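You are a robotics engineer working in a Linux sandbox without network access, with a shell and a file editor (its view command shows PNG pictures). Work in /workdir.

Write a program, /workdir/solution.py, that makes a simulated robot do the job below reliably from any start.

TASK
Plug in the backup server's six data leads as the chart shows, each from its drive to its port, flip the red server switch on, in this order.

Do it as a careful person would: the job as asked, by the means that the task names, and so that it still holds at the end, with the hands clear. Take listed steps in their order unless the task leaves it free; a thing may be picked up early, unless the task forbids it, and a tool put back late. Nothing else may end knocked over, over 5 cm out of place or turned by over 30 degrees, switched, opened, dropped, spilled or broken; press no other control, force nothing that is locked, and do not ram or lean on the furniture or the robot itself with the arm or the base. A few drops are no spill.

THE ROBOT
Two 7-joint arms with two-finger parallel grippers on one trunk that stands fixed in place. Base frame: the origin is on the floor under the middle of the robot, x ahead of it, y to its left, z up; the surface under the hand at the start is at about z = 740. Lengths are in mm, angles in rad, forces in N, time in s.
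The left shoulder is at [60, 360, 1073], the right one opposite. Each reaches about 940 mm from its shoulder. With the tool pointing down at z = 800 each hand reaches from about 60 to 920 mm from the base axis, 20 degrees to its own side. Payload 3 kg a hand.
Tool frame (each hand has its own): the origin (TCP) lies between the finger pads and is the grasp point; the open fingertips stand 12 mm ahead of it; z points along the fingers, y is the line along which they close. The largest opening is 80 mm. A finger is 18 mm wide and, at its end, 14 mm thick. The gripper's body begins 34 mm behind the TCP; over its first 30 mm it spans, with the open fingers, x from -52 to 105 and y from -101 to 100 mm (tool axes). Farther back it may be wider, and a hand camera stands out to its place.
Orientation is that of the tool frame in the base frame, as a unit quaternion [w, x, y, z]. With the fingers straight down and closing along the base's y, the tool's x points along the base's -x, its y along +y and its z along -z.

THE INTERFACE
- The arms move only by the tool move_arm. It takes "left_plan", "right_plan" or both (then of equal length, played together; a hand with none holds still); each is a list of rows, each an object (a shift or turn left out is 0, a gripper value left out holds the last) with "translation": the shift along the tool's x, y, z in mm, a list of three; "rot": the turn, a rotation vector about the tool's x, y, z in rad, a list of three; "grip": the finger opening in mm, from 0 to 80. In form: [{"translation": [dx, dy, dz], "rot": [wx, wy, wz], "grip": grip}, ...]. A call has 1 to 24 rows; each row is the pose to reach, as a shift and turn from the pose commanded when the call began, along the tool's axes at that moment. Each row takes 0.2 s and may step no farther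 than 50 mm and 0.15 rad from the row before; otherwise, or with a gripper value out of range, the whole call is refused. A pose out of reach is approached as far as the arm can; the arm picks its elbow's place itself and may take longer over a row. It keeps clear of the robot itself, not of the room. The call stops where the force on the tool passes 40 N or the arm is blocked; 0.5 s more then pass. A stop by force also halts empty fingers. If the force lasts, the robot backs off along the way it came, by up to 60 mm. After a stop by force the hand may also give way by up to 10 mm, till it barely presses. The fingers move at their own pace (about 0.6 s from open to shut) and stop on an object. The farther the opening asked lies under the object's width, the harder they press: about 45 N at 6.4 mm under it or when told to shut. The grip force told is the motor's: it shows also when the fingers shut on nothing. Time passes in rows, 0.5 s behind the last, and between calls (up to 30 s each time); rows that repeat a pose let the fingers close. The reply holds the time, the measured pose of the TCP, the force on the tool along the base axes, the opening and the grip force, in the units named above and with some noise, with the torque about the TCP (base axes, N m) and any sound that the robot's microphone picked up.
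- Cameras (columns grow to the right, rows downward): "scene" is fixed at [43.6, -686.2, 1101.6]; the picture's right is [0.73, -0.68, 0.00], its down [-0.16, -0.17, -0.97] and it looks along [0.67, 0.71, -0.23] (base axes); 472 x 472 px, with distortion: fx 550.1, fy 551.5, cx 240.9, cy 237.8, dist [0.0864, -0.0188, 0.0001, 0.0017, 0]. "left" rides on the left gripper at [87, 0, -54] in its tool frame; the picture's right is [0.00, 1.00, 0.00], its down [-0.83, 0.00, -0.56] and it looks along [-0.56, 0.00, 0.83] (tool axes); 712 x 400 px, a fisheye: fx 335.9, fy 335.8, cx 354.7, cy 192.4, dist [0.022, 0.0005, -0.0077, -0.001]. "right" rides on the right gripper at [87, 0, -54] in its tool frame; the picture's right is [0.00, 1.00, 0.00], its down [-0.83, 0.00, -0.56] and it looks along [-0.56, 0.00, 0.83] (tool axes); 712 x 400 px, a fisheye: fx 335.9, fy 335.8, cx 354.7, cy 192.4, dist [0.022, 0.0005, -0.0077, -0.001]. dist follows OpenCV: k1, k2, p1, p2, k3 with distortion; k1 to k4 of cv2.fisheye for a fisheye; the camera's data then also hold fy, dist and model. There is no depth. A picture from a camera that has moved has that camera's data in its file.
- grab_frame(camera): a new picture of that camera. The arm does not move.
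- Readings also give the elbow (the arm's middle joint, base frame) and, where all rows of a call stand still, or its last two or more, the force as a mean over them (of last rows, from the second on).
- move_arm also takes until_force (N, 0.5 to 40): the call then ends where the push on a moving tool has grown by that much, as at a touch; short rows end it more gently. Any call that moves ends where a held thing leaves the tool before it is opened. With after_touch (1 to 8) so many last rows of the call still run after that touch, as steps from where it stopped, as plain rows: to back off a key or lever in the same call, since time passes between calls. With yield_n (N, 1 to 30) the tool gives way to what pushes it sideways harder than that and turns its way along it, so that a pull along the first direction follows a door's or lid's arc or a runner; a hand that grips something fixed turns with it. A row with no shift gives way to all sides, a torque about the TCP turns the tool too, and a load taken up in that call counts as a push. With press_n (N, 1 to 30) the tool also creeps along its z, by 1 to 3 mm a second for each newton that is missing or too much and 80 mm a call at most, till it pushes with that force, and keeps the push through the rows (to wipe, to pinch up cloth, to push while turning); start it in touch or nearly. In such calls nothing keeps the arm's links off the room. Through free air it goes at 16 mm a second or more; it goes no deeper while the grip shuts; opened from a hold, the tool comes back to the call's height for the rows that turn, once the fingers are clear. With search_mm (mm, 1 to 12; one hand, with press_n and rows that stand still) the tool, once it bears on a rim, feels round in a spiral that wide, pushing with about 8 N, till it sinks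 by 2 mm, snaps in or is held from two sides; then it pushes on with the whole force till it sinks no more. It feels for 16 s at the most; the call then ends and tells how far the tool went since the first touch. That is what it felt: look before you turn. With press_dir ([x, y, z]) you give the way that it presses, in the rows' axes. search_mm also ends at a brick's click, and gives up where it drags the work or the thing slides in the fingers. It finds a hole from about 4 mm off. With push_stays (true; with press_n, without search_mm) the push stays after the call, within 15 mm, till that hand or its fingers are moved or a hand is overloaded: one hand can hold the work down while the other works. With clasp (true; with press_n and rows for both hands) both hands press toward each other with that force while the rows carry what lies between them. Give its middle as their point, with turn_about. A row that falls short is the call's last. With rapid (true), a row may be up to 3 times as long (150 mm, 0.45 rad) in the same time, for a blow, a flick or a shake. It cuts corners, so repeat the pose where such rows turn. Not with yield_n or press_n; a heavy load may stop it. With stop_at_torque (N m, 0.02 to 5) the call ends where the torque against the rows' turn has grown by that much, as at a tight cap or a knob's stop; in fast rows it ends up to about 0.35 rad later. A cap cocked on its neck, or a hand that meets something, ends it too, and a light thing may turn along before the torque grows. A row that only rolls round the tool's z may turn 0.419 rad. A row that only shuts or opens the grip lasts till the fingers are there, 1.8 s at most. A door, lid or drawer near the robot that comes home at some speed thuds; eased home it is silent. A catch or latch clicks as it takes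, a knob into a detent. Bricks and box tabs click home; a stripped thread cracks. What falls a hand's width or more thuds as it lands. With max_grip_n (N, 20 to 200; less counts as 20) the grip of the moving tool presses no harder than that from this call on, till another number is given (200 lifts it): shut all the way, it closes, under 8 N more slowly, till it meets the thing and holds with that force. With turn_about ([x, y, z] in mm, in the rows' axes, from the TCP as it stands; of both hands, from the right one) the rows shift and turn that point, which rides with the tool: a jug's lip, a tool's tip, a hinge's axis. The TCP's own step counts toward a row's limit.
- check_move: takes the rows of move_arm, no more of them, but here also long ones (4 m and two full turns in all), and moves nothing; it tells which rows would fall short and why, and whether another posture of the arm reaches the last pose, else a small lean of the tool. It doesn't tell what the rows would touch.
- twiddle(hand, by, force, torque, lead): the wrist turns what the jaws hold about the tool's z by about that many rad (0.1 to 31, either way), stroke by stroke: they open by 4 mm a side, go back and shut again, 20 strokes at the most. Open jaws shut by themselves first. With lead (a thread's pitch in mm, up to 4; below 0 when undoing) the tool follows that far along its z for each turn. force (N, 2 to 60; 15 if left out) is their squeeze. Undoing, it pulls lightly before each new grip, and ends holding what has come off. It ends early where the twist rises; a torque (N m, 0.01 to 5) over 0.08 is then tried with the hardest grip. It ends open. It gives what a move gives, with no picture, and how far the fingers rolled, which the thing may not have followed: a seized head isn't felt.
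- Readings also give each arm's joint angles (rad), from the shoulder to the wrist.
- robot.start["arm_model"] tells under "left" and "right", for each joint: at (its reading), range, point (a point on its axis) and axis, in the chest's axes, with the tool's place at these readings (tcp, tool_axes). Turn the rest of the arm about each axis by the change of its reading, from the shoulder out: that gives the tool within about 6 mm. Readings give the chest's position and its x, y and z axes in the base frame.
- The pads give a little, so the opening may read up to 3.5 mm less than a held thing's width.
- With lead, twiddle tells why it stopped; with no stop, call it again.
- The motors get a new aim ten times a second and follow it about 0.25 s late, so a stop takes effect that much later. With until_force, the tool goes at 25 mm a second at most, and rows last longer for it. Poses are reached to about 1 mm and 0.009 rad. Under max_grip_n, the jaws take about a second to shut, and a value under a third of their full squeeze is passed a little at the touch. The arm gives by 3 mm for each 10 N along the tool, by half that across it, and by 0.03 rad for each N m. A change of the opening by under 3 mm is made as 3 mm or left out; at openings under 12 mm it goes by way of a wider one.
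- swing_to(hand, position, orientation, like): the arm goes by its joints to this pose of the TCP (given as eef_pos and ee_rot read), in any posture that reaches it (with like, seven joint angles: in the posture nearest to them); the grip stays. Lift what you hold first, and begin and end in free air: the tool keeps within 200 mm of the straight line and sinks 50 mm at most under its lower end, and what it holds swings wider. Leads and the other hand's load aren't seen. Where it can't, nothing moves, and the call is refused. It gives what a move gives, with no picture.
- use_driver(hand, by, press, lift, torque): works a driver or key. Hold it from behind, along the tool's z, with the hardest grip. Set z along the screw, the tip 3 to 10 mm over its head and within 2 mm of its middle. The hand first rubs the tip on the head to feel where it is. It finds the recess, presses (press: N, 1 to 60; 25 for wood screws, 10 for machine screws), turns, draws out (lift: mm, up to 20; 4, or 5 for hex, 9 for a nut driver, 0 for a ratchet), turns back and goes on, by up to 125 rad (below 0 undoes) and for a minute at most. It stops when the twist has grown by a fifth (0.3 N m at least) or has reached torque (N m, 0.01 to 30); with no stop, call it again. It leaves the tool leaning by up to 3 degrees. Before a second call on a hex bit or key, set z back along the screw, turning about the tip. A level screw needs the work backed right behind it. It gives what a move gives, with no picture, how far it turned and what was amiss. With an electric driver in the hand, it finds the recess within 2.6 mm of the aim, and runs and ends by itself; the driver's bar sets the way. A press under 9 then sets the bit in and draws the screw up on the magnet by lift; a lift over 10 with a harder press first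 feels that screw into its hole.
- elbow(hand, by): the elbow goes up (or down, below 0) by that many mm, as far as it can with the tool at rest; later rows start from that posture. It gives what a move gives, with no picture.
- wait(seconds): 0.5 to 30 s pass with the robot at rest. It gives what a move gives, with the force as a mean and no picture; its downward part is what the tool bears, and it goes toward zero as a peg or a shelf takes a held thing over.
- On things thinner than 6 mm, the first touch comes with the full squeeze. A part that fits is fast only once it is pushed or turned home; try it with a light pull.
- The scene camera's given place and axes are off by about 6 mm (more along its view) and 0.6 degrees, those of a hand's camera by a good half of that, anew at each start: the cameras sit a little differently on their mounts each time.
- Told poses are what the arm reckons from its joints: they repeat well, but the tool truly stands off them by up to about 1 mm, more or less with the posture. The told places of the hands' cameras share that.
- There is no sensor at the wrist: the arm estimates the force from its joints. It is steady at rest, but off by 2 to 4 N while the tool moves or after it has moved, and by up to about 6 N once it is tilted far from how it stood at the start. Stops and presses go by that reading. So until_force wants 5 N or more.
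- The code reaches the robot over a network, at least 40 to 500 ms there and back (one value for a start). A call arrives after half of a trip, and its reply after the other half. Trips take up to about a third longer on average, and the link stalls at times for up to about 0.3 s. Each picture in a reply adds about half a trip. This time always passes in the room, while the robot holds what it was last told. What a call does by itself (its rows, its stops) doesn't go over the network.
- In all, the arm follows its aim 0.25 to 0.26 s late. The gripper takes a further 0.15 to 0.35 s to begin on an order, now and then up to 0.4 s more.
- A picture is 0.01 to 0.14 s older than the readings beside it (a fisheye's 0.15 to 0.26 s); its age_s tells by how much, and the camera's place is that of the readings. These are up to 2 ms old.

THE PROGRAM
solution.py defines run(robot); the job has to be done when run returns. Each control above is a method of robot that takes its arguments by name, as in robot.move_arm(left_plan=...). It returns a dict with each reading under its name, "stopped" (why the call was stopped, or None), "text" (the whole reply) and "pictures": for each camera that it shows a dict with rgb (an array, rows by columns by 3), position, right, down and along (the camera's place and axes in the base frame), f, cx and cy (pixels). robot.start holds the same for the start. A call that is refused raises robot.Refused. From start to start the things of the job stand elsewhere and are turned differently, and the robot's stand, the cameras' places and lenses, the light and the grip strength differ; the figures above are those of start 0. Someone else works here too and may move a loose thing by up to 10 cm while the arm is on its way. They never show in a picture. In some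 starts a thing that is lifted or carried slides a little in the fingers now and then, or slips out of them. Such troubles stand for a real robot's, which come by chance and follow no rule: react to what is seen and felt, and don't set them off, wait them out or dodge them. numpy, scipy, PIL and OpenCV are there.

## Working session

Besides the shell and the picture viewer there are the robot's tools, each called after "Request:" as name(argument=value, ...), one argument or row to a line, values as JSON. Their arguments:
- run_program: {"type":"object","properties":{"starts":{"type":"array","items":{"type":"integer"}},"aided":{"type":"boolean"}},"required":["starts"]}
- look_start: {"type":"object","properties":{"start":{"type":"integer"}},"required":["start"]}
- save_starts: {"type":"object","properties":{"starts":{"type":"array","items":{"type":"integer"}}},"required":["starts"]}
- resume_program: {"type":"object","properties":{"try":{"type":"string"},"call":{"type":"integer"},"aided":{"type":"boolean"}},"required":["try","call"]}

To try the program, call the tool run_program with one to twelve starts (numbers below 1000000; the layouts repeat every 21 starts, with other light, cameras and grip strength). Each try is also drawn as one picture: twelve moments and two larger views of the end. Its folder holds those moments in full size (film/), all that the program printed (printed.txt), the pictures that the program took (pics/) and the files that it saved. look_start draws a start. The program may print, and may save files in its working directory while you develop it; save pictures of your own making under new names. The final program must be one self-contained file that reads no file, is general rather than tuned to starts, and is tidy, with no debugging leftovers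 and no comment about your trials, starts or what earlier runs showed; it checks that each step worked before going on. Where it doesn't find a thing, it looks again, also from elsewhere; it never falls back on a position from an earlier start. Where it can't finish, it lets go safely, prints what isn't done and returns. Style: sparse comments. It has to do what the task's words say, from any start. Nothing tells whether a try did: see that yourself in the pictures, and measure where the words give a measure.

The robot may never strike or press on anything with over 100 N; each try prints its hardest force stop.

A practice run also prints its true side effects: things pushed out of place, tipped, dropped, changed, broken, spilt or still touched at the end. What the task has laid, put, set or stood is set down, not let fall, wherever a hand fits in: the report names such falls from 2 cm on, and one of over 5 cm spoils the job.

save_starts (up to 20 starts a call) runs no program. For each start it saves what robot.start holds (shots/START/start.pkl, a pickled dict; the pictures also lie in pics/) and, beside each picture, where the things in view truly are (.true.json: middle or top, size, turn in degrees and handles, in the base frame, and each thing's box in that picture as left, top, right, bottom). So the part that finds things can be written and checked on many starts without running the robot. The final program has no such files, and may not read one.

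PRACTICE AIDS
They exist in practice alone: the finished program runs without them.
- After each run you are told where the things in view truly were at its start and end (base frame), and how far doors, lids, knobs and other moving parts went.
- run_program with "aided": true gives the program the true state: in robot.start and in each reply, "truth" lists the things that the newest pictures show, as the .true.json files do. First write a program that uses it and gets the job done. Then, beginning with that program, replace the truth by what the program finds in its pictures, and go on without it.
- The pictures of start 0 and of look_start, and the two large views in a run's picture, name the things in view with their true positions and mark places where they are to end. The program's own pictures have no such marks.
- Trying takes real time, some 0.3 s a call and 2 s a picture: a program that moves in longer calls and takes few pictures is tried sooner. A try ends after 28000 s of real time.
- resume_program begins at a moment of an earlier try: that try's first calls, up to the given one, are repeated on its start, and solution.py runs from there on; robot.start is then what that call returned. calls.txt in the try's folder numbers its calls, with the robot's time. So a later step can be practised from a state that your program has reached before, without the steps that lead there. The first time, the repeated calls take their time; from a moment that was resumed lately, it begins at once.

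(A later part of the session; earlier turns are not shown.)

```bash
cd /workdir; wc -l src/*.py; cat src/a_core.py src/b_server.py
```

```text
  329 src/a_core.py
  215 src/b_server.py
  204 src/c_plug.py
   67 src/d_room.py
  136 src/e_room.py
  577 src/f_lead.py
   36 src/z_main.py
 1564 total
"""Plug the backup server's data leads in as its chart shows, then switch it on."""
from contextlib import contextmanager, suppress
from itertools import product

import cv2
import numpy as np
from scipy.ndimage import map_coordinates
from scipy.optimize import linear_sum_assignment
from scipy.spatial.transform import Rotation

cv2.setNumThreads(1)

X, Y, Z = np.eye(3)
DEG = np.pi / 180
HANDS = ("left", "right")
OUT = {"left": 1, "right": -1}
OTHER = {"left": "right", "right": "left"}
TABLE = 740.0
HUES = {"red": 0, "yellow": 48, "green": 128, "blue": 218, "purple": 276}


class Setback(Exception):
    """A step did not work, and the state has to be looked at anew."""


def unit(v):
    v = np.asarray(v, float)
    return v / (np.linalg.norm(v, axis=-1, keepdims=True) + 1e-12)


def turn(v):
    return Rotation.from_rotvec(v).as_matrix()


def rotvec(R):
    return Rotation.from_matrix(R).as_rotvec()


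def wrap(angle, period=2 * np.pi):
    return (angle + period / 2) % period - period / 2


def attitude(heading, lean=0.0):
    """Fingers down, leaning toward the camera's side, which at heading 0 faces the robot."""
    return turn(Z * heading) @ turn(-Y * lean) @ np.diag([-1.0, 1.0, -1.0])


def outward(hand, degrees=90):
    """The heading that turns a hand's camera so far toward its own side."""
    return -OUT[hand] * degrees * DEG


def heading_of(R):
    return np.arctan2(-R[0, 1], R[1, 1])


def spread_of(hand, R):
    """How far a hand's camera is turned toward its own side, in degrees, along the wrist's range."""
    return wrap(-OUT[hand] * heading_of(R) / DEG - 80, 360) + 80


def bearing(hand, wrist):
    """How far an arm is turned inward at its shoulder."""
    return np.arctan2(360 - OUT[hand] * wrist[1], wrist[0] - 60)


def blend(hand, a, b, s):
    """A pose part of the way from a to b that keeps within the wrist's range."""
    ha, hb = (outward(hand, spread_of(hand, R)) for R in (a[1], b[1]))
    Ra, Rb = turn(-Z * ha) @ a[1], turn(-Z * hb) @ b[1]
    R = turn(Z * (ha + s * (hb - ha))) @ Ra @ turn(s * rotvec(Ra.T @ Rb))
    return a[0] + s * (b[0] - a[0]), R


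def sample(image, uv):
    """Values at pixel places of any shape; zero outside the picture."""
    at = [uv[..., 1], uv[..., 0]]
    if image.ndim == 2:
        return map_coordinates(image, at, order=1)
    return np.stack([map_coordinates(image[..., k], at, order=1) for k in range(image.shape[2])], -1)


def hue_map(rgb, colour):
    """How much each pixel looks like a coloured lead, from 0 to 1."""
    hsv = cv2.cvtColor(rgb.astype(np.float32) / 255, cv2.COLOR_RGB2HSV)
    near = np.clip((30 - abs(wrap(hsv[..., 0] - HUES[colour], 360))) / 10, 0, 1)
    return near * np.clip((hsv[..., 1] - 0.25) / 0.3, 0, 1) * np.clip((hsv[..., 2] - 0.05) / 0.05, 0, 1)


class Frame:
    """A place and axes."""

    def __init__(self, origin, R):
        self.origin, self.R = np.asarray(origin, float), R

    def __call__(self, *points):
        return np.asarray(points if len(points) > 1 else points[0], float) @ self.R.T + self.origin

    def local(self, points):
        return (points - self.origin) @ self.R

    def carry(self, inner):
        """A frame that is given in this one's axes."""
        return Frame(self(inner.origin), self.R @ inner.R)

    def inner(self, outer):
        return Frame(self.local(outer.origin), self.R.T @ outer.R)

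    def nudged(self, shift, spin):
        return Frame(self.origin + shift, turn(spin) @ self.R)

    @property
    def yaw(self):
        return heading_of(self.R)


class View:
    """A picture with its camera."""

    def __init__(self, picture, hand=None):
        self.rgb = np.asarray(picture["rgb"])
        self.hand = hand
        u, _, vt = np.linalg.svd(np.array([picture[k] for k in ("right", "down", "along")], float).T)
        self.told = np.array(picture["position"], float), u @ vt
        self.pos, self.R = self.told
        self.f = np.array([picture["f"], picture.get("fy", picture["f"])])
        self.c = np.array([picture["cx"], picture["cy"]])
        self.k = np.array(picture.get("dist", np.zeros(5)), float)
        self.fisheye = picture.get("model") == "fisheye"

    def correct(self, error):
        pos, R = self.told
        self.pos, self.R = pos + R @ error[:3], R @ turn(error[3:])
        return self

    def pixel(self, q):
        k = self.k
        if self.fisheye:
            r = np.hypot(q[..., 0], q[..., 1]) + 1e-9
            t = np.minimum(np.arctan2(r, q[..., 2]), 1.4)
            s = t * t
            gain = t * (1 + s * (k[0] + s * (k[1] + s * (k[2] + s * k[3])))) / r
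            return q[..., :2] * gain[..., None] * self.f + self.c
        m = q[..., :2] / np.maximum(q[..., 2:], 1.0)
        s = np.minimum((m * m).sum(-1, keepdims=True), 1.0)
        return m * (1 + s * (k[0] + s * k[1])) * self.f + self.c

    def project(self, points):
        return self.pixel((np.asarray(points, float) - self.pos) @ self.R)

    def pixels(self):
        return np.stack(np.meshgrid(*map(np.arange, self.rgb.shape[1::-1])), -1)

    def rays(self, uv):
        """The directions in which a fisheye's pixels look."""
        m, k = (uv - self.c) / self.f, self.k
        t = d = np.linalg.norm(m, axis=-1, keepdims=True) + 1e-9
        for _ in range(4):
            s = t * t
            t = d / (1 + s * (k[0] + s * (k[1] + s * (k[2] + s * k[3]))))
        return np.concatenate([m * np.sin(t) / d, np.cos(t)], -1) @ self.R.T

    def slope(self, points):
        """Pixels moved per mm along the base axes, for each point: n x 3 x 2."""
        return (self.project(points[:, None] + 0.1 * np.eye(3)) - self.project(points)[:, None]) / 0.1

    def inside(self, uv, margin=4):
        h, w = self.rgb.shape[:2]
        return (uv > margin).all(-1) & (uv < [w - 1 - margin, h - 1 - margin]).all(-1)

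    def flat(self, corner, across, down, size, image=None):
        """The picture as it would lie on a plane."""
        cols, rows = np.meshgrid(np.arange(size[0]), np.arange(size[1]))
        uv = self.project(corner + cols[..., None] * across + rows[..., None] * down).astype(np.float32)
        return cv2.remap(self.rgb if image is None else image, uv[..., 0], uv[..., 1], cv2.INTER_LINEAR)


class Arms:
    """Moves, readings and pictures of both hands."""

    def __init__(self, robot):
        self.robot = robot
        self.read = robot.start
        self.aim = {h: self.pose(h) for h in HANDS}
        self.error = {h: np.zeros(6) for h in HANDS}
        self.gripped = {}
        self.sounds = []
        self.mount = {}
        for h in HANDS:
            view = View(robot.start["pictures"][h])
            p, R = self.pose(h)
            self.mount[h] = R.T @ (view.pos - p), R.T @ view.R

    def pose(self, hand):
        w, x, y, z = self.read[hand + "_ee_rot"]
        return np.array(self.read[hand + "_eef_pos"], float), Rotation.from_quat([x, y, z, w]).as_matrix()

    def width(self, hand):
        return self.read[hand + "_grip_width"]

    def call(self, name, **arguments):
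        try:
            self.read = getattr(self.robot, name)(**arguments)
        except self.robot.Refused as why:
            raise Setback(f"{name} was refused: {why}")
        self.sounds += [line for line in self.read["text"].split("\n") if line.startswith("heard")]
        return not self.read["stopped"] and "short by" not in self.read["text"]

    def settle(self, *hands):
        """Take the measured poses as the commanded ones, as the robot does after a stop."""
        for h in hands:
            self.aim[h] = self.pose(h)

    def heard(self, sound, since):
        return any(sound in line for line in self.sounds[since:])

    def check_hold(self):
        slipped = [h for h, width in self.gripped.items() if self.width(h) < min(width - 3, 8) or self.width(h) < 1]
        self.gripped = {h: self.width(h) for h in self.gripped if self.width(h) >= 1}
        if slipped:
            raise Setback(f"the plug slipped out of the {slipped[0]} hand")

    def force(self, hand):
        return np.array(self.read[hand + "_wrist_force"], float)

    def outstretched(self, hand):
        """Whether an elbow is so straight that only a swing bends it again."""
        return self.read[hand + "_joint angles"][3] < 0.55

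    def reaches(self, hand, *poses):
        way = [blend(hand, self.aim[hand], poses[0], s) for s in (1 / 3, 2 / 3)] + list(poses)
        return "short" not in self.robot.check_move(**{hand + "_plan": self.rows(hand, way)})["text"]

    def rows(self, hand, poses):
        p0, R0 = self.aim[hand]
        return [{"translation": (R0.T @ (p - p0)).tolist(), "rot": rotvec(R0.T @ R).tolist()} for p, R in poses]

    def travel(self, paths, step=45.0, grip=None, rest=0, must=True, **options):
        """Take the hands through their lists of poses together; tells whether they arrived."""
        poses = {h: [] for h in paths}
        last = {h: self.aim[h] for h in paths}
        for goals in zip(*paths.values()):
            legs = [(h, last[h], goal) for h, goal in zip(paths, goals)]
            length = max(np.linalg.norm(b[0] - a[0]) for _, a, b in legs)
            angle = max(np.linalg.norm(rotvec(blend(*leg, s)[1].T @ blend(*leg, s + 0.01)[1]))
                        for leg in legs for s in (0, 0.5, 0.99)) * 100
            n = int(max(length / step, angle / 0.14)) + 1
            for h, a, b in legs:
                poses[h] += [blend(h, a, b, (i + 1) / n) for i in range(n)]
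                last[h] = b
        total = len(poses[h]) + rest
        size = -(-total // -(-total // 20))
        for first in range(0, total, size):
            part = {h: (poses[h] + [last[h]] * rest)[first:first + size] for h in paths}
            plans = {h + "_plan": self.rows(h, part[h]) for h in paths}
            if grip is not None:
                for plan in plans.values():
                    plan[0]["grip"] = float(grip)
            arrived = self.call("move_arm", **plans, **options)
            self.aim.update({h: part[h][-1] for h in paths})
            if not arrived:
                self.settle(*(HANDS if self.read["stopped"] else paths))
            self.check_hold()
            if not arrived:
                if must:
                    raise Setback(f"a move ended early: {self.read['stopped'] or 'out of reach'}")
                return False
            for h in paths:
                if OUT[h] * self.read[h + "_elbow"][1] > max(440, OUT[h] * self.aim[h][0][1] + 100):
                    self.call("elbow", hand=h, by=200)
        return True

    def move(self, hand, *poses, **options):
        return self.travel({hand: list(poses)}, **options)

    def swing(self, hand, pose, **options):
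        """Go through free air by the joints, to a posture with the elbow upright."""
        p, R = pose
        inward, side = bearing(hand, p - 240 * R[:, 2]), -OUT[hand] * R[1, 2]
        like = [inward, 0, 0, 2.3, side, 1.1, inward - spread_of(hand, R) * DEG - side / 2]
        x, y, z, w = Rotation.from_matrix(R).as_quat()
        try:
            arrived = self.call("swing_to", hand=hand, position=p.tolist(), orientation=[w, x, y, z], like=like)
        except Setback:
            return self.move(hand, pose, must=False, **options)
        self.aim[hand] = pose if arrived else self.pose(hand)
        self.check_hold()
        if self.read["stopped"]:
            raise Setback(f"a swing ended early: {self.read['stopped']}")
        if options or not arrived:
            self.move(hand, pose, must=False, **options)

    def shift(self, hand, by, **options):
        p, R = self.aim[hand]
        return self.move(hand, (p + by, R), **options)

    def open(self, hand, opening):
        self.gripped.pop(hand, None)
        self.move(hand, self.aim[hand], grip=opening, rest=2, must=False)

    def shut(self, hand):
        self.move(hand, self.aim[hand], grip=0, rest=2, must=False)
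        if self.width(hand) >= 1:
            self.gripped[hand] = self.width(hand)
        return self.width(hand)

    def wait(self, seconds):
        self.call("wait", seconds=seconds)
        self.check_hold()

    def look(self, hand):
        picture = self.robot.grab_frame(camera=hand)["pictures"][hand]
        return View(picture, hand).correct(self.error[hand])

    def tool_of(self, view):
        """The frame of the hand that took a picture."""
        offset, axes = self.mount[view.hand]
        R = view.told[1] @ axes.T
        return Frame(view.told[0] - R @ offset, R)

    def facing(self, hand, eye, target):
        """The hand's pose that puts its camera at the eye, looking at the target."""
        along = unit(target - eye)
        right = unit(np.cross(Z, along))
        offset, axes = self.mount[hand]
        R = np.array([right, np.cross(along, right), along]).T @ axes.T
        return eye - R @ offset, R


# The server's own axes: from the middle of the port row back to the drives, to the left, and up.
ROW = 100.0 - 40.0 * np.arange(6)
PORTS = [np.array([0.0, v, 779.7]) for v in ROW]
DRIVES = [np.array([137.9, v, 858.0]) for v in ROW]
ROCKER = np.array([-73.5, -124.8, 783.4])
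LAMP = np.array([-83.1, -97.4, 774.0])
WALL = np.array([-43.0, 147.5, 769.0])
PORT_LABELS = [(np.array([-29.0, v, 767.7]), 12.3 * X, 11.3 * Y) for v in ROW]
TOP_LABELS = [(np.array([107.4, v, 856.7]), 13.1 * X, 10.8 * Y) for v in ROW]
FRONT_LABELS = [(np.array([94.5, v, 834.4]), 13.3 * Z, 10.4 * Y) for v in ROW]
RIMS = [(slot, 6.9 * X, 3.1 * Y) for slot in PORTS + DRIVES]
SERVER_BOXES = [((-60, -150, 740), (178, 150, 770)), ((-98, -146, 740), (-52, -84, 786)),
                ((-14, -112, 740), (14, 112, 781)), ((80, -122, 740), (176, 122, 822)),
                ((93, -111, 740), (165, 111, 858))]
CHART_LEAN = 22 * DEG
CHART_ROWS = 37.0 * np.arange(5, -1, -1)


def outlines(rectangles, count=4):
    """Points along the rectangles' sides, each with the way inward, the way along and the face's normal."""
    rows = []
    for middle, a, b in rectangles:
        for side, along in ((a, b), (-a, b), (b, a), (-b, a)):
            rows += [(middle + side + s * along, unit(-side), unit(along), unit(np.cross(a, b)))
                     for s in np.linspace(-0.7, 0.7, count)]
    return np.array(rows).transpose(1, 0, 2)


def whiteness(view):
    return cv2.GaussianBlur(np.sqrt(view.rgb.min(2).astype(np.float32)), (0, 0), 0.6)


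def find_edges(view, image, frame, model, reach, ridge=False):
    """Where a model's outlines truly run in the picture: points, pixels and the normals there."""
    points, (inward, along, face) = frame(model[0]), model[1:] @ frame.R.T
    uv = view.project(points)
    tangent = unit(view.project(points + 0.5 * along) - uv)
    normal = tangent[:, ::-1] * [-1, 1]
    normal *= np.sign(((view.project(points + 0.5 * inward) - uv) * normal).sum(1, keepdims=True))
    steps = np.arange(-reach - 1.5, reach + 1.51, 0.25)
    line = uv[:, None] + steps[:, None] * normal[:, None]
    cut = np.mean([sample(image, line + k * tangent[:, None]) for k in (-1, 0, 1)], 0)
    answer = 1.5 * (2 * cut[:, 6:-6] - cut[:, 12:] - cut[:, :-12]) if ridge else cut[:, 10:-2] - cut[:, 2:-10]
    best = answer.argmax(1)
    good = (answer.max(1) > 1.5) & (best > 0) & (best < answer.shape[1] - 1) & view.inside(uv, reach + 3)
    good &= (unit(view.pos - points) * face).sum(1) > 0.3
    return points[good], (uv + steps[6:-6][best][:, None] * normal)[good], normal[good]


def edge_terms(view, frame, points, uv, normal):
    """The edges' misfits, with their slopes for a nudge of the frame and of the camera."""
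    misfit = ((view.project(points) - uv) * normal).sum(1)
    g = np.einsum("nij,nj->ni", view.slope(points), normal)
    by_frame = np.c_[g, np.cross(points - frame.origin, g)]
    by_camera = -np.c_[g @ view.R, np.cross(points - view.pos, g) @ view.R]
    return misfit, by_frame, by_camera


LABEL_EDGES = outlines(PORT_LABELS + TOP_LABELS + FRONT_LABELS)
RIM_EDGES = outlines(RIMS)


def server_terms(view, image, server, reach):
    found = [find_edges(view, image, server, LABEL_EDGES, reach)]
    if reach < 4:
        found.append(find_edges(view, image, server, RIM_EDGES, reach, ridge=True))
    return edge_terms(view, server, *map(np.concatenate, zip(*found)))


def spot_server(views):
    """The server's rough place, by its green board and row of white labels."""
    corner, size, pitch = np.array([1000.0, 560.0, 768.0]), (374, 280), 3.0
    cols, rows = np.meshgrid(np.arange(-60, 61), np.arange(-45, 46))
    best = 0.0, None
    for view in views:
        rgb = view.rgb.astype(np.float32)
        green = np.clip(((rgb[..., 1] - rgb[..., [0, 2]].max(2)) / (rgb[..., 1] + 10) - 0.08) * 8, 0, 1)
        maps = [view.flat(corner, -pitch * Y, -pitch * X, size, m) for m in (green, whiteness(view) / 16)]
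        for yaw in np.arange(-30, 31, 3) * DEG:
            u, v, _ = np.moveaxis(np.stack([-pitch * rows, -pitch * cols, 0 * rows], -1) @ turn(Z * yaw), -1, 0)
            board = (abs(u - 4) < 50) & (abs(v) < 130)
            ring = (abs(u - 4) < 66) & (abs(v) < 146) & ~board
            strip = (abs(u + 29) < 12) & (abs(v) < 130)
            label = strip & (abs(wrap(v - 20, 40)) < 11)
            board &= ~label
            scores = [cv2.filter2D(m, -1, (a / a.sum() - b / b.sum()).astype(np.float32))
                      for m, a, b in ((maps[0], board, ring | label), (maps[1], label, strip & ~label))]
            score = np.minimum(scores[0], 0.5) * np.maximum(scores[1], 0) * (scores[0] > 0)
            row, col = np.unravel_index(score.argmax(), score.shape)
            if score[row, col] > best[0]:
                best = score[row, col], Frame((corner - pitch * (row * X + col * Y)) * [1, 1, 0], turn(Z * yaw))
    return best[1] if best[0] > 0.03 else None


def align_server(views, server, span=15):
    """Shift and turn the server's frame till its labels lie on those in the pictures."""
    points, inward = LABEL_EDGES[:2]
    grid = np.arange(-span, span + 1, 2.5)
    shifts = np.array([[a, b, 0] for a in grid for b in grid])
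    images = [whiteness(view) for view in views]
    best = -np.inf, server
    for spin in np.arange(-4.5, 5, 1.5) * DEG:
        frame = server.nudged(0, Z * spin)
        score = sum(sign * sample(image, view.project(frame(points + sign * 2.5 * inward)[::2] + shifts[:, None])).sum(1)
                    for view, image in zip(views, images) for sign in (1, -1))
        if score.max() > best[0]:
            best = score.max(), frame.nudged(shifts[score.argmax()], 0 * Z)
    return best[1]


def calibrate(views, server):
    """Fit the server's place and how both cameras sit on their hands; also tells the share of edges that fit."""
    images = [whiteness(view) for view in views]
    spread = np.r_[30, 30, 2, 1e-4, 1e-4, 0.1, [2.5, 2.5, 4.5, 0.006, 0.006, 0.006] * 2,
                   [0.5, 0.5, 0.5, 0.002, 0.002, 0.002] * len(views)]
    x = np.zeros(len(spread))
    for reach in (12, 9, 7, 5, 3.5, 3, 2.5, 2, 2):
        frame = server.nudged(x[:3], x[3:6])
        slopes, misfits = [], []
        for i, (view, image) in enumerate(zip(views, images)):
            mount, own = 6 + 6 * HANDS.index(view.hand) + np.arange(6), 18 + 6 * i + np.arange(6)
            misfit, by_frame, by_camera = server_terms(view.correct(x[mount] + x[own]), image, frame, reach)
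            J = np.zeros((len(misfit), len(x)))
            J[:, :6], J[:, mount], J[:, own] = by_frame, by_camera, by_camera
            slopes.append(J)
            misfits.append(misfit)
        x = x + solve(np.vstack(slopes), np.concatenate(misfits), x, spread, reach / 4)
    share = min((abs(m) < 1).sum() for m in misfits) / LABEL_EDGES.shape[1]
    return server.nudged(x[:3], x[3:6]), {"left": x[6:12], "right": x[12:18]}, share


def solve(J, misfit, x, spread, tolerance):
    """The change of x that best removes the misfits, with outliers played down and x kept near zero."""
    J, change = J * spread, np.zeros(len(x))
    for scale in (3 * tolerance, 1.5 * tolerance, tolerance):
        weight = 1 / (1 + ((misfit + J @ change) / scale) ** 2)
        change = -np.linalg.solve(J.T @ (J * weight[:, None]) + np.eye(len(x)), J.T @ (weight * misfit) + x / spread)
    return change * spread


def refit_server(views, server, free=1.5):
    """The server as these pictures show it, and how many of its edges fit."""
    images, x = [whiteness(view) for view in views], np.zeros(6)
    spread = np.array([free, free, 1.0, 1e-6, 1e-6, free / 300])
    for reach in (7, 5, 3, 2.5, 2):
        terms = [server_terms(view, image, server.nudged(x[:3], x[3:]), reach)[:2] for view, image in zip(views, images)]
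        misfit, J = map(np.concatenate, zip(*terms))
        x = x + solve(J, misfit, x, spread, reach / 4)
    return server.nudged(x[:3], x[3:]), int((abs(misfit) < 1).sum())


def chart_frame(x, y, yaw):
    """The chart's axes: into the board, to the left and up along it, from the middle of its last row."""
    return Frame([x, y, TABLE + 111], turn(Z * yaw) @ turn(Y * CHART_LEAN))


BAR_EDGES = outlines([(row * Z, 12.5 * Z, 113.3 * Y) for row in CHART_ROWS], 8) * np.array([1, -1, 1, 1])[:, None, None]


def find_chart(view, server):
    """The chart's frame by its six bars, or None."""
    image = whiteness(view)
    rgb = cv2.GaussianBlur(view.rgb, (0, 0), 1.2).astype(np.float32)
    tint = (rgb.max(2) - rgb.min(2)) / (rgb.max(2) + 20)
    bars = np.array([[0, v, row] for row in CHART_ROWS for v in (-100, -70, 70, 100)])
    gaps = np.array([[0, v, row + up] for row in CHART_ROWS for v, up in ((-85, 18.5), (85, -18.5), (-124, 0), (124, 0))])
    places = server(np.array([[u, v, 0] for u in range(180, 460, 6) for v in range(-360, 361, 8)]))
    best = -np.inf, None
    for yaw in np.arange(-20, 21, 5) * DEG:
        frame = chart_frame(0, 0, yaw)
        on, off = (view.project(frame(p) + places[:, None]) for p in (bars, gaps))
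        score = (sample(tint, on) - sample(tint, off) + sample(image, off) / 32).mean(1)
        if score.max() > best[0]:
            best = score.max(), frame.nudged(places[score.argmax()], 0 * Z)
    x, spread = np.zeros(6), np.array([20, 20, 2, 1e-3, 0.01, 0.1])
    for reach in (6, 5, 4, 3, 2, 2):
        chart = best[1].nudged(x[:3], x[3:])
        misfit, J, _ = edge_terms(view, chart, *find_edges(view, image, chart, BAR_EDGES, reach))
        x = x + solve(J, misfit, x, spread, reach / 4)
    return chart if (abs(misfit) < 1).sum() > 90 else None


def glyph(view, frame, middle, up, left):
    """A printed sign, cut to its ink and scaled to a fixed size."""
    up, left = frame.R @ up, frame.R @ left
    patch = view.flat(frame(middle) + up + left, -left / 32, -up / 32, (65, 65)).astype(np.float32).mean(2)
    dark, paper = np.percentile(patch, [3, 80])
    ink = np.clip((paper - patch) / max(paper - dark, 1), 0, 1)
    _, parts, stats, _ = cv2.connectedComponentsWithStats((ink > 0.5).astype(np.uint8))
    if len(stats) < 2:
        return np.zeros(24 * 16)
    x, y, w, h = stats[1 + stats[1:, 4].argmax(), :4]
    ink = cv2.GaussianBlur(cv2.resize(ink[y:y + h, x:x + w], (16, 24), interpolation=cv2.INTER_AREA), (0, 0), 1)
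    return unit((ink - ink.mean()).ravel())


def read_chart(view, chart, label_views, server):
    """The chart's rows as (colour, drive, port), by matching its signs with the labels; None if unclear."""
    columns = []
    for v, labels in ((151.5, FRONT_LABELS), (-151.0, PORT_LABELS)):
        signs = np.array([glyph(view, chart, np.array([0, v, row]), 17.5 * Z, 17.5 * Y) for row in CHART_ROWS])
        likeness = np.max([signs @ np.array([glyph(seen, server, m, 0.88 * up, 0.8 * left) for m, up, left in labels]).T
                           for seen in label_views], 0)
        columns.append(linear_sum_assignment(-likeness)[1].tolist())
        if likeness[range(6), columns[-1]].min() < 0.5:
            return None
    maps = {colour: hue_map(view.rgb, colour) for colour in HUES}
    colours = []
    for row in CHART_ROWS:
        uv = view.project(chart(np.array([[0, v, row] for v in (-100, -85, -70, 70, 85, 100)])))
        share = {colour: sample(image, uv).mean() for colour, image in maps.items()}
        colours.append(max(share, key=share.get) if max(share.values()) > 0.4 else "white")
    return list(zip(colours, *columns)) if len(set(colours)) == 6 else None
```

```bash
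cd /workdir; cat src/d_room.py src/e_room.py
```

```text
HAND_BOXES = [((-9, -30, -34), (9, 30, 12)), ((-20, -101, -100), (20, 101, -34)), ((-53, -21, -89), (-25, 21, -47)),
              ((77, -21, -79), (109, 21, -47)), ((-55, -55, -320), (55, 55, -100))]
HAND_POINTS = np.vstack([lattice(*[np.linspace(a, b, (b - a) // 10 + 2) for a, b in zip(*box)]) for box in HAND_BOXES])
FINGER_BOXES = [((-12, -80, -60), (12, 80, 14))]
CHART_BOXES = [((0, -215, -120), (20, 215, 280))]
LEAN = 48 * DEG


def gap(pose, frame, boxes):
    """How far a hand in this pose stays from the boxes."""
    points = frame.local(Frame(*pose)(HAND_POINTS))
    return min(np.linalg.norm(points - np.clip(points, low, high), axis=1).min() for low, high in boxes)


def hidden(eye, places, frame, boxes):
    """Which places lie in or behind the boxes."""
    eye = frame.local(eye)
    rays = frame.local(places) - eye + 1e-6
    covered = False
    for low, high in boxes:
        a, b = (low - eye - 3) / rays, (high - eye + 3) / rays
        covered = covered | (np.minimum(a, b).max(-1).clip(0) < np.maximum(a, b).min(-1).clip(None, 1))
    return covered


def opening_for(pose, plug):
    """How wide the fingers open to take a lying plug, by its cord or by its body."""
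    return 15 if plug.local(pose[0])[2] < -20 else 25 + 14 * abs(pose[1][:, 1] @ plug.R[:, 2])


def lands_on(pose, opening, plug):
    """Whether a fingertip would come down on a lying plug."""
    tips = lattice([-9, 0, 9], np.outer([-1, 1], opening / 2 + np.array([0, 7, 14])).ravel(), [9])
    across, _, along = plug.local(Frame(*pose)(tips)).T
    return ((abs(across) < 9.5) & (along > -13) & (along < TIP)).any()


def table_edge(view, side):
    """How far the table reaches to one side: up to where its strips stop looking alike."""
    strips = np.median(view.flat(np.array([950.0, 380 * side, TABLE]), 4 * side * Y, -4 * X, (100, 150)), 0)
    for i in range(8, 92):
        inner, outer = np.median(strips[i - 8:i], 0), np.median(strips[i:i + 8], 0)
        if np.linalg.norm(outer - inner) > 0.22 * np.linalg.norm(inner):
            break
    return side * (392.0 + 4 * i)


def grip_frame(wide, lean):
    """Where a plug sits in the tool's frame when it is gripped by its width, or else by its thickness."""
    axis, near = np.array([np.sin(lean), 0, np.cos(lean)]), np.array([np.cos(lean), 0, -np.sin(lean)])
    return Frame(7.5 * axis - 5 * near, np.array([Y, -near, axis] if wide else [near, Y, axis]).T)


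def lean_of(grip):
    return np.arctan2(grip.R[0, 2], grip.R[2, 2])


def grip_axes(R, grip):
    """For a tool with these axes: the ways from its plug toward the camera, across the fingers, and toward the tip."""
    return (R @ turn(Y * lean_of(grip))).T


def tool_for(plug, grip, heading=0.0):
    """The hand's pose that has a plug in this grip; of the two, the one nearer to the heading."""
    both = [plug.R @ np.diag([s, s, 1]) @ grip.R.T for s in (1, -1)]
    R = min(both, key=lambda R: abs(wrap(heading_of(R) - heading)))
    return plug.origin - R @ grip.origin, R
class Room:
    """The robot with what it knows of the server and the chart."""

    def __init__(self, robot):
        self.arms = Arms(robot)
        self.server = self.chart = self.edges = None
        self.ends = []

    def park(self, *hands):
        """Take empty hands up to their own sides, with the elbows upright."""
        for hand in hands:
            y = np.clip(OUT[hand] * self.server.origin[1] + 350, 350, 460) if self.server else 350
            self.arms.swing(hand, (np.array([470.0, y * OUT[hand], 1070.0]), attitude(0, -8 * DEG)))

    def clearance(self, pose):
        plugs = [(end.socket - [9, 7, 0], end.socket + [9, 7, 40]) for end in self.ends if end.seated]
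        to_shelf = 30 + self.inward(Frame(*pose)(HAND_POINTS)).min()
        return min(gap(pose, self.server, SERVER_BOXES + plugs), gap(pose, self.chart, CHART_BOXES), to_shelf)

    def inward(self, places):
        """How far places lie within the table's side edges."""
        return np.minimum(self.edges[0] - places[..., 1], places[..., 1] - self.edges[1])

    def off_shelf(self, p, R):
        """The pose, moved in as far as is needed to have the whole hand over the table."""
        return p - np.sign(p[1]) * max(10 - self.inward(Frame(p, R)(HAND_POINTS)).min(), 0) * Y, R

    def view_from(self, hand, eye, target, straight=True):
        pose = self.arms.facing(hand, eye, target)
        if straight:
            self.arms.move(hand, pose, rest=2, must=False)
        else:
            self.arms.swing(hand, pose, rest=0)
        return self.arms.look(hand)

    def survey(self):
        """Find the server and the chart, calibrate the cameras on the labels, and read the chart."""
        arms = self.arms
        server = spot_server([arms.look(h) for h in HANDS])
        self.park(*HANDS)
        self.edges = [table_edge(arms.look(h), OUT[h]) for h in HANDS]
        for hand, y in (("left", 100), ("right", -150), ("right", 0)):
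            if server is None:
                server = spot_server([self.view_from(hand, np.array([430, y, 1120]), np.array([600, y, TABLE]))])
                self.park(hand)
        if server is None:
            raise Setback("the server was not found")
        views, boards = [], []
        for hand in HANDS:
            o = OUT[hand]
            for eye, target in (((50, 250 * o, 940), (80, 60 * o, 820)), ((0, 60 * o, 1000), (110, 40 * o, 840)),
                                ((-150, 40 * o, 860), (0, 20 * o, 795)), ((-170, 20 * o, 960), (40, 0, 800))):
                views.append(self.view_from(hand, *server(eye, target)))
                if len(views) < 3:
                    server = align_server(views, server)
            boards.append(self.view_from(hand, *server((-110, 70 * o, 1020), (300, 70 * o, 975))))
            self.park(hand)
        self.server, arms.error, share = calibrate(views, align_server(views, server, 5))
        if share < 0.1:
            raise Setback("the server's labels were not found")
        labels = views[2:4] + views[6:]
        for hand in HANDS * 2:
            view = boards.pop(0).correct(arms.error[hand])
            self.chart = find_chart(view, self.server) or self.chart
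            rows = self.chart and read_chart(view, self.chart, labels, self.server)
            if rows:
                return rows
            middle = self.chart(0, 0, 125) if self.chart else self.server(300, 200 * OUT[hand], 975)
            boards.append(self.view_from(hand, middle + [-390, 0, 70], middle))
            self.park(hand)
        raise Setback("the chart could not be read")

    def follow(self, views):
        """Keep up with the server, which a taut lead can drag along."""
        server, count = refit_server(views, self.server, 5)
        for rough in (self.server, spot_server(views) or self.server):
            other, more = refit_server(views, align_server(views, rough), 5)
            if more > 1.3 * count + 15:
                server, count = other, more
        if count < 50:
            raise Setback("the server is no longer seen in its place")
        server.origin[2] = self.server.origin[2]
        if np.linalg.norm(server(*PORTS, *DRIVES) - self.server(*PORTS, *DRIVES), axis=1).max() > 5:
            self.server.origin, self.server.R = server.origin, server.R

    def overview(self, *hands):
        """Pictures that between them show every socket."""
        views = []
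        for hand in hands:
            o = OUT[hand]
            for eye, target in (((-170, 70 * o, 920), (30, 40 * o, 810)), ((-110, 190 * o, 980), (60, 40 * o, 820)),
                                ((-70, 90 * o, 1060), (110, 50 * o, 850))):
                views.append(self.view_from(hand, *self.server(eye, target)))
            self.park(hand)
        self.follow(views)
        return views

    @contextmanager
    def pinched(self, hand, side):
        """Pinch a side wall of the server's case; gives a function that raises its front by so much."""
        arms, R = self.arms, attitude(self.server.yaw + np.pi)
        p = self.server(WALL * [1, side, 1]) + 12 * Z

        def lift(height):
            pose = p + self.server.R @ [0.2 * height, 0, height], R @ turn(-Y * 0.2 * height * DEG)
            arms.move(hand, pose, step=2, rest=2, must=False)

        arms.swing(hand, (p + 240 * Z, R), grip=12)
        arms.move(hand, (p + 20 * Z, R), step=35, rest=1)
        arms.move(hand, (p, R), step=3, until_force=8, must=False)
        arms.move(hand, arms.aim[hand], grip=0, rest=2)
        try:
            yield lift
        finally:
            lift(-4)
            arms.open(hand, 12)

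    def lamp_lit(self, hand):
        view = self.arms.look(hand)
        lamp, housing = sample(view.rgb[..., 1].astype(float), view.project(self.server(LAMP, LAMP + 9 * Y)))
        return lamp > housing + 80

    def switch_on(self):
        """Press the rocker's raised end with the fingertips' edge; tells whether the server came on."""
        arms, hand, R = self.arms, "right", attitude(self.server.yaw, 15 * DEG)
        on, since = False, len(arms.sounds)
        for back, force in ((0, 15), (1.5, 25), (-1.5, 35)):
            touch = self.server(ROCKER + back * X) - 12 * R[:, 2] - 9 * R[:, 0]
            arms.move(hand, (touch + 90 * Z + 40 * R[:, 0], R), (touch + 4 * Z, R), step=25, grip=0, rest=2)
            arms.move(hand, (touch - (5 + force / 4) * Z, R), step=2, rest=2, until_force=force, must=False)
            arms.move(hand, (touch + 60 * Z, R), step=15, rest=2)
            on = self.lamp_lit(hand)
            if on:
                break
        self.park(hand)
        return on or arms.heard("click", since)
```

```bash
cd /workdir; sed -n 1,300p src/f_lead.py
```

```text
PROBES = np.array([(0, 0), (3, 0), (-3, 0), (6.5, 0), (-6.5, 0), (0, 1), (0, -1)])
# Ways to take a lying plug: places along it with their costs, and the hand's roll and skew.
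PICK_PLACES = ((0, 0), (12, 9), (-12, 9), (-28, 17), (-38, 22))
PICK_TURNS = ((0, 0), (-4, 0), (4, 0), (0, -22), (0, 22))


class End:
    """One end of a lead: its socket, and the heading and grip of the hand that serves it."""

    def __init__(self, server, socket):
        self.server, self.socket = server, socket
        self.seated, self.since = False, 0
        self.serve_from(0)

    def serve_from(self, turned):
        """From the side a plug is gripped by its width, from the front by its thickness."""
        self.wide, self.heading = turned != 0, self.server.yaw + turned
        self.width = 16.4 if self.wide else 11.6
        self.grip = grip_frame(self.wide, (50 if self.wide else 47) * DEG)

    def plug(self, height=-SEAT):
        """The plug upright, with its tip so high over the socket's rim."""
        return self.server.carry(Frame(self.socket + (TIP + height) * Z, np.diag([1.0, -1.0, -1.0])))

    def pose(self):
        return tool_for(self.plug(), self.grip, self.heading)


class Lead:
    """One lead and its way from the table into its sockets, an end in each hand."""

    def __init__(self, room, colour, drive, port):
        self.room, self.arms, self.server, self.colour = room, room.arms, room.server, colour
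        self.driver = "left" if drive < 3 else "right"
        self.porter = OTHER[self.driver]
        self.drive, self.port = End(self.server, DRIVES[drive]), End(self.server, PORTS[port])
        self.ends = {self.driver: self.drive, self.porter: self.port}
        room.ends += self.ends.values()
        self.spot = np.array([np.clip(self.server(-110, 0, 0)[0], 365, 400), 0, 930])
        self.held = {}
        self.caught = set()
        self.empty = {}
        self.shunned = []
        self.missed = []
        self.snagged = False
        self.trouble = "it does not show in its sockets"

    @property
    def done(self):
        return self.drive.seated and self.port.seated

    def choose_side(self, others):
        """Serve the drive from the side, unless the chart, the arm's reach or another plug forbids it."""
        drive, out = self.drive, OUT[self.driver]
        drive.serve_from(outward(self.driver))
        crowded = any(lead.drive.seated and out * (lead.drive.socket - drive.socket)[1] > 0 for lead in others)
        p, R = drive.pose()
        if crowded or gap((p, R), self.room.chart, CHART_BOXES) < 6 or not self.arms.reaches(self.driver, (p + [8, 0, 140], R)):
            drive.serve_from(0)

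    def ready(self, hand, play=8.5):
        """Whether a hand holds its plug so that it can be put in."""
        end = self.ends[hand]
        if hand not in self.caught or hand not in self.arms.gripped or abs(self.arms.width(hand) - end.width) > 1.4:
            return False
        off = end.grip.inner(self.held[hand])
        return -4 < off.origin[2] < 7 and np.linalg.norm(off.origin[:2]) < play and off.R[2, 2] > np.cos(10 * DEG)

    def on_table(self, view):
        """The lead's plugs that a picture shows on the table, with how sure each is."""
        screens = ((self.server, SERVER_BOXES), (self.room.chart, CHART_BOXES), (self.arms.tool_of(view), FINGER_BOXES))

        def allowed(places):
            free = (places[..., 0] > 300) & (places[..., 0] < 900) & (self.room.inward(places) > 15)
            return free & ~np.any([hidden(view.pos, places, *screen) for screen in screens], 0)

        return [(share, plug) for share, plug in lying_plugs(view, self.colour, allowed) if share > 0.5]

    def best_pick(self, plugs, hands=HANDS, sure=0.0):
        """The (hand, pose, plug) that is surest and leaves the most room, or None."""
        options = []
        for share, plug in plugs:
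            axis = unit(plug.R[:, 2] * [1, 1, 0])
            share -= 0.1 * sum(np.linalg.norm(plug.origin - place) < 15 for place in self.shunned)
            neighbours = [other for seen, other in plugs if seen > 0.65 and 12 < np.linalg.norm(other.origin - plug.origin) < 90]
            for (along, cost), (roll, skew) in product(PICK_PLACES, PICK_TURNS) if share > sure else ():
                R = turn(axis * roll * DEG) @ attitude(np.arctan2(-axis[1], -axis[0]) + skew * DEG)
                middle = plug.origin * [1, 1, 0] + along * axis + (TABLE + (4.5 if along < -20 else 6)) * Z
                pose = middle - R[:, 2] * (9 + abs(roll) / 4), R
                cost += 30 * any(lands_on(pose, opening_for(pose, plug), other) for other in neighbours)
                cost += 20 * sum(np.linalg.norm(pose[0] - place) < 7 for place in self.missed) + abs(roll) + abs(skew)
                room = self.room.clearance(pose)
                for hand in hands:
                    side = np.clip(OUT[hand] * self.server.local(plug.origin)[1], -100, 100)
                    way = min(np.linalg.norm((pose[0] - self.arms.aim[hand][0])[:2]), 30)
                    wrist = spread_of(hand, R) - bearing(hand, pose[0]) / DEG
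                    if room > 3 and side > -100 and -112 < wrist < 200:
                        options.append((60 * share + min(room, 15) + side / 10 - way / 4 - cost, hand, pose, plug))
        for _, hand, pose, plug in sorted(options, key=lambda o: -o[0]):
            if self.arms.reaches(hand, (pose[0] + 80 * Z, pose[1]), pose):
                return hand, pose, plug
        return None

    def search(self):
        plugs = [found for hand in HANDS for found in self.on_table(self.arms.look(hand))]
        for x, y in ((400, 350), (420, 80), (680, 400)):
            for hand in HANDS:
                choice = self.best_pick(plugs, sure=0.8)
                if choice:
                    return choice
                target = np.array([x, y * OUT[hand], TABLE])
                plugs += self.on_table(self.room.view_from(hand, target + [-90, 0, 320], target, straight=False))
                self.room.park(hand)
        choice = self.best_pick(plugs, sure=0.4)
        if choice is None:
            raise Setback(f"no {self.colour} plug was found within reach")
        return choice

    def take(self, hand, pose, plug):
        """Close the last bit of the way and grip; tells whether the hand has something of the right width."""
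        arms = self.arms
        least, most = (1, 8) if opening_for(pose, plug) < 20 else (9.5, 18.2)
        arms.move(hand, pose, step=3, rest=1, until_force=12, must=False)
        if np.linalg.norm(arms.pose(hand)[0] - pose[0]) < 4 and least < arms.shut(hand) < most:
            self.held[hand] = Frame(*pose).inner(plug)
            self.caught.discard(hand)
            return True
        arms.open(hand, 26)
        return False

    def home_in(self, hand, pose, plug):
        """Look at a plug from close above, following it if it has moved; gives the pose and the plug anew."""
        arms, seen = self.arms, None
        for height in (80, 80, 120, 80):
            arms.move(hand, (pose[0] + height * Z, pose[1]), rest=2)
            near = [found for found in self.on_table(arms.look(hand)) if np.linalg.norm(found[1].origin - plug.origin) < 130]
            before, choice = pose, self.best_pick(near, [hand], 0.4)
            if choice:
                seen = pose, plug = choice[1:]
                if np.linalg.norm(pose[0] - before[0]) < 15:
                    break
        if seen is None:
            self.shunned += [plug.origin] * 2
            raise Setback(f"the {self.colour} plug was not seen from close by")
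        return seen

    def pick(self):
        """Take one of the plugs off the table, trying other grips where the fingers find no room."""
        arms = self.arms
        self.room.park(*HANDS)
        hand, (p, R), plug = self.search()
        arms.swing(hand, (np.array([p[0], np.clip(p[1], -440, 440), 1040]), R), grip=25)
        for _ in range(3):
            (p, R), plug = self.home_in(hand, (p, R), plug)
            arms.move(hand, (p + 22 * Z, R), step=30, grip=opening_for((p, R), plug), rest=2)
            if self.take(hand, (p, R), plug):
                return self.draw_out(hand, plug)
            self.missed.append(p)
        self.shunned.append(plug.origin)
        raise Setback(f"the {self.colour} plug was not taken")

    def draw_out(self, hand, plug):
        """Draw a loop that lies under the server out along the table, if need be from under a raised foot."""
        arms, helper, (p, R) = self.arms, OTHER[hand], self.arms.aim[hand]
        loop = self.server.local(plug(lattice([-50, 0, 50], [0], [-140, -180])))[:, :2]
        if not self.snagged and not ((loop > SERVER_BOXES[0][0][:2]) & (loop < SERVER_BOXES[0][1][:2])).all(1).any():
            return
        side, start = np.sign(loop[:, 1].mean()), p + 8 * Z
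        way = 240 * R[:, 0] * [1, 1, 0]
        way += max(320 - (p + way)[0], 0) * np.array([1, 1.5 * side, 0])

        # The lean keeps the wrist from its stretched posture, where forces read wrongly.
        leaning = attitude(heading_of(R), -20 * DEG)
        end = self.room.off_shelf(start + way, leaning)[0]

        def pull(via, height, force):
            arms.move(hand, via, (end + height * Z, leaning), step=15, until_force=force, must=False)
            self.snagged = bool(arms.read["stopped"])
            if self.snagged:
                arms.shift(hand, -12 * unit(way), step=15, must=False)

        arms.move(hand, (start + 16 * Z, R))
        early, late = (start + 0.25 * (end - start) + 20 * Z, leaning), (start + 0.45 * (end - start), R)
        pull(early if self.room.clearance(early) > 8 else (late[0] + 20 * Z, R), 25, 7)
        if self.snagged:
            arms.move(hand, (arms.aim[hand][0] * [1, 1, 0] + start[2] * Z, R), step=5, until_force=9, must=False)
            with suppress(Setback), self.room.pinched(helper, side) as lift:
                for height in (35, 50):
                    if self.snagged:
                        lift(height)
                        pull(late, 0, 9)
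            self.rise(helper, arms.aim[helper][0] + 20 * Z)
        if self.snagged:
            arms.open(hand, 26)
            self.shunned += [arms.aim[hand][0]] * 3
            raise Setback(f"the {self.colour} lead is stuck under the server")

    def hang_pose(self, hand):
        """Where a hand must be for the lead's other plug to hang at the spot."""
        R = attitude(outward(hand))
        drop = 355 if lean_of(self.held[hand]) > 70 * DEG else 320
        return self.spot + 67 * R[:, 0] + drop * Z, R

    def hoist(self, hand):
        """Lift the lead till it hangs free, and bring it to the spot past the server."""
        arms = self.arms
        (p, R), top = arms.aim[hand], self.hang_pose(hand)
        halfway = blend(hand, (p, R), top, 0.5)[1]
        if p[2] < 800:
            y = OUT[hand] * np.clip(OUT[hand] * p[1], max(240 + OUT[hand] * self.server.origin[1], 200), 400)
            beside = np.array([np.clip(p[0] - 50, self.spot[0], 520), y, 0])
            free = p[0] > 380 and self.room.clearance((p + 25 * Z + 35 * R[:, 0], R)) > 8
            off = self.room.off_shelf(p + 60 * Z + 50 * R[:, 0] * free, R)
            arms.move(hand, off, (beside + 1050 * Z, halfway), (beside + top[0][2] * Z, top[1]), step=30)
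        elif p[2] < 1150:
            arms.move(hand, (p + 60 * Z - 30 * X, R), (np.array([min(p[0], 580), p[1], top[0][2]]), halfway), step=25)
        away = arms.aim[hand][0] - self.spot
        if np.linalg.norm(away[:2]) > 120 or abs(arms.aim[hand][0] - top[0])[2] > 30:
            arms.move(hand, top, step=20)

    def circle(self, hand):
        """Three pictures of the spot."""
        eyes = [self.spot + 195 * attitude(outward(hand, degrees))[:, 0] + 55 * Z for degrees in (146, 123, 100)]
        return [self.room.view_from(hand, eye, self.spot + 10 * Z, straight=False) for eye in eyes]

    def hanging(self, hand):
        """The hanging plug, the bend of its cord, and the pictures that show it with their edges."""
        arms, holder = self.arms, OTHER[hand]
        if self.colour == "white" and hand not in self.empty:
            pose = arms.aim[holder]
            arms.shift(holder, 200 * OUT[holder] * Y, step=25)
            self.empty[hand] = self.circle(hand)
            arms.move(holder, pose, step=20, rest=12)
        for enough in (0.68, 0.62, 0.5):
            views = self.circle(hand)
            if self.colour == "white":
                masks = [(view, change_map(view, before)) for view, before in zip(views, self.empty[hand])]
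            else:
                masks = [(view, hue_map(view.rgb, self.colour)) for view in views]
            edges = [(view, edge_map(view, self.colour)) for view in views]
            plug, shares = hanging_plug(masks, edges, self.spot, (60, 60, 48))
            if shares.min() > enough and shares.mean() > enough + 0.09:
                return plug, cord_bend(masks, plug), edges
        self.empty.clear()
        raise Setback(f"the hanging {self.colour} plug was not seen")

    def twist_for(self, hand, plug, bend, reluctance):
        """How the holder should turn the hanging plug: to face the other hand, with the cord bending away from it."""
        grip, holder = self.ends[hand].grip, OTHER[hand]
        options = []
        for sign in (1, -1):
            R = plug.R @ np.diag([sign, sign, 1]) @ grip.R.T
            toward = max(grip_axes(R, grip)[0] @ bend + abs(R[:, 1] @ bend) / 6 - 1, 0)
            for degrees in np.arange(-357, 360, 3):
                facing = spread_of(hand, turn(Z * degrees * DEG) @ R)
                holding = spread_of(holder, self.arms.aim[holder][1]) - OUT[holder] * degrees
                if 55 < facing < 146 and -64 < holding < 219:
                    strain = abs(facing - 117) / 15 + max(abs(facing - 102) - 38, 0) / 2 + max(abs(holding - 75) - 120, 0) / 15
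                    options.append((toward + strain + reluctance * (degrees != 0) + abs(degrees) / 200, degrees * DEG))
        return min(options)[1]

    def present(self, hand):
        """Have the holder bring the hanging plug to the spot, turned to suit this hand."""
        arms, holder = self.arms, OTHER[hand]
        for reluctance in (2, 4, 7, 12, 20):
            plug, bend, sights = self.hanging(hand)
            twist = self.twist_for(hand, plug, bend, reluctance)
            if twist == 0 and np.linalg.norm(plug.origin - self.spot) < 35:
                return plug, sights
            p, R = arms.aim[holder]
            path = []
            # A little lift on the way makes the plug follow the cord's twist.
            for s in np.linspace(0, 1, int(abs(twist) / 0.13) + 5):
                spin = turn(Z * twist * s)
                place = plug.origin + s * (self.spot - plug.origin) + spin @ (p - plug.origin)
                path.append((np.minimum(place, [np.inf, np.inf, 1300]) + 25 * (1 - s) * Z, spin @ R))
            arms.move(holder, *path, rest=8, must=False)
        raise Setback(f"the {self.colour} plug would not hang to suit")

    def catch(self, hand):
        """Take the plug that hangs from the other hand."""
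        arms, grip = self.arms, self.ends[hand].grip
        arms.swing(hand, (self.spot + [30, 200 * OUT[hand], 80], attitude(outward(hand, 120), 35 * DEG)), grip=50)
        for _ in range(2):
            plug, sights = self.present(hand)
            p, R = tool_for(plug, grip, outward(hand, 120))
            arms.swing(hand, (p + 45 * grip_axes(R, grip)[0], R), rest=0)
            view = arms.look(hand)
            plug, shares = fit_plug(sights + [(view, edge_map(view, self.colour))], plug, [3, 3, 3, 0.1, 0.1, 0.2], (4, 3, 2, 2))
            if shares[-1] > 0.6:
                break
        for _ in range(3):
            p, R = tool_for(plug, grip, outward(hand, 120))
            arms.move(hand, (p, R), step=12, rest=3)
            plug = self.between_fingers(hand, plug)
            self.held[hand] = Frame(*arms.pose(hand)).inner(plug)
            off = grip_axes(np.eye(3), grip) @ (self.held[hand].origin - grip.origin)
            if off[0] > -3.5 and abs(off[2]) < 2:
                break
        if off[0] < -6 or arms.shut(hand) < 1:
```

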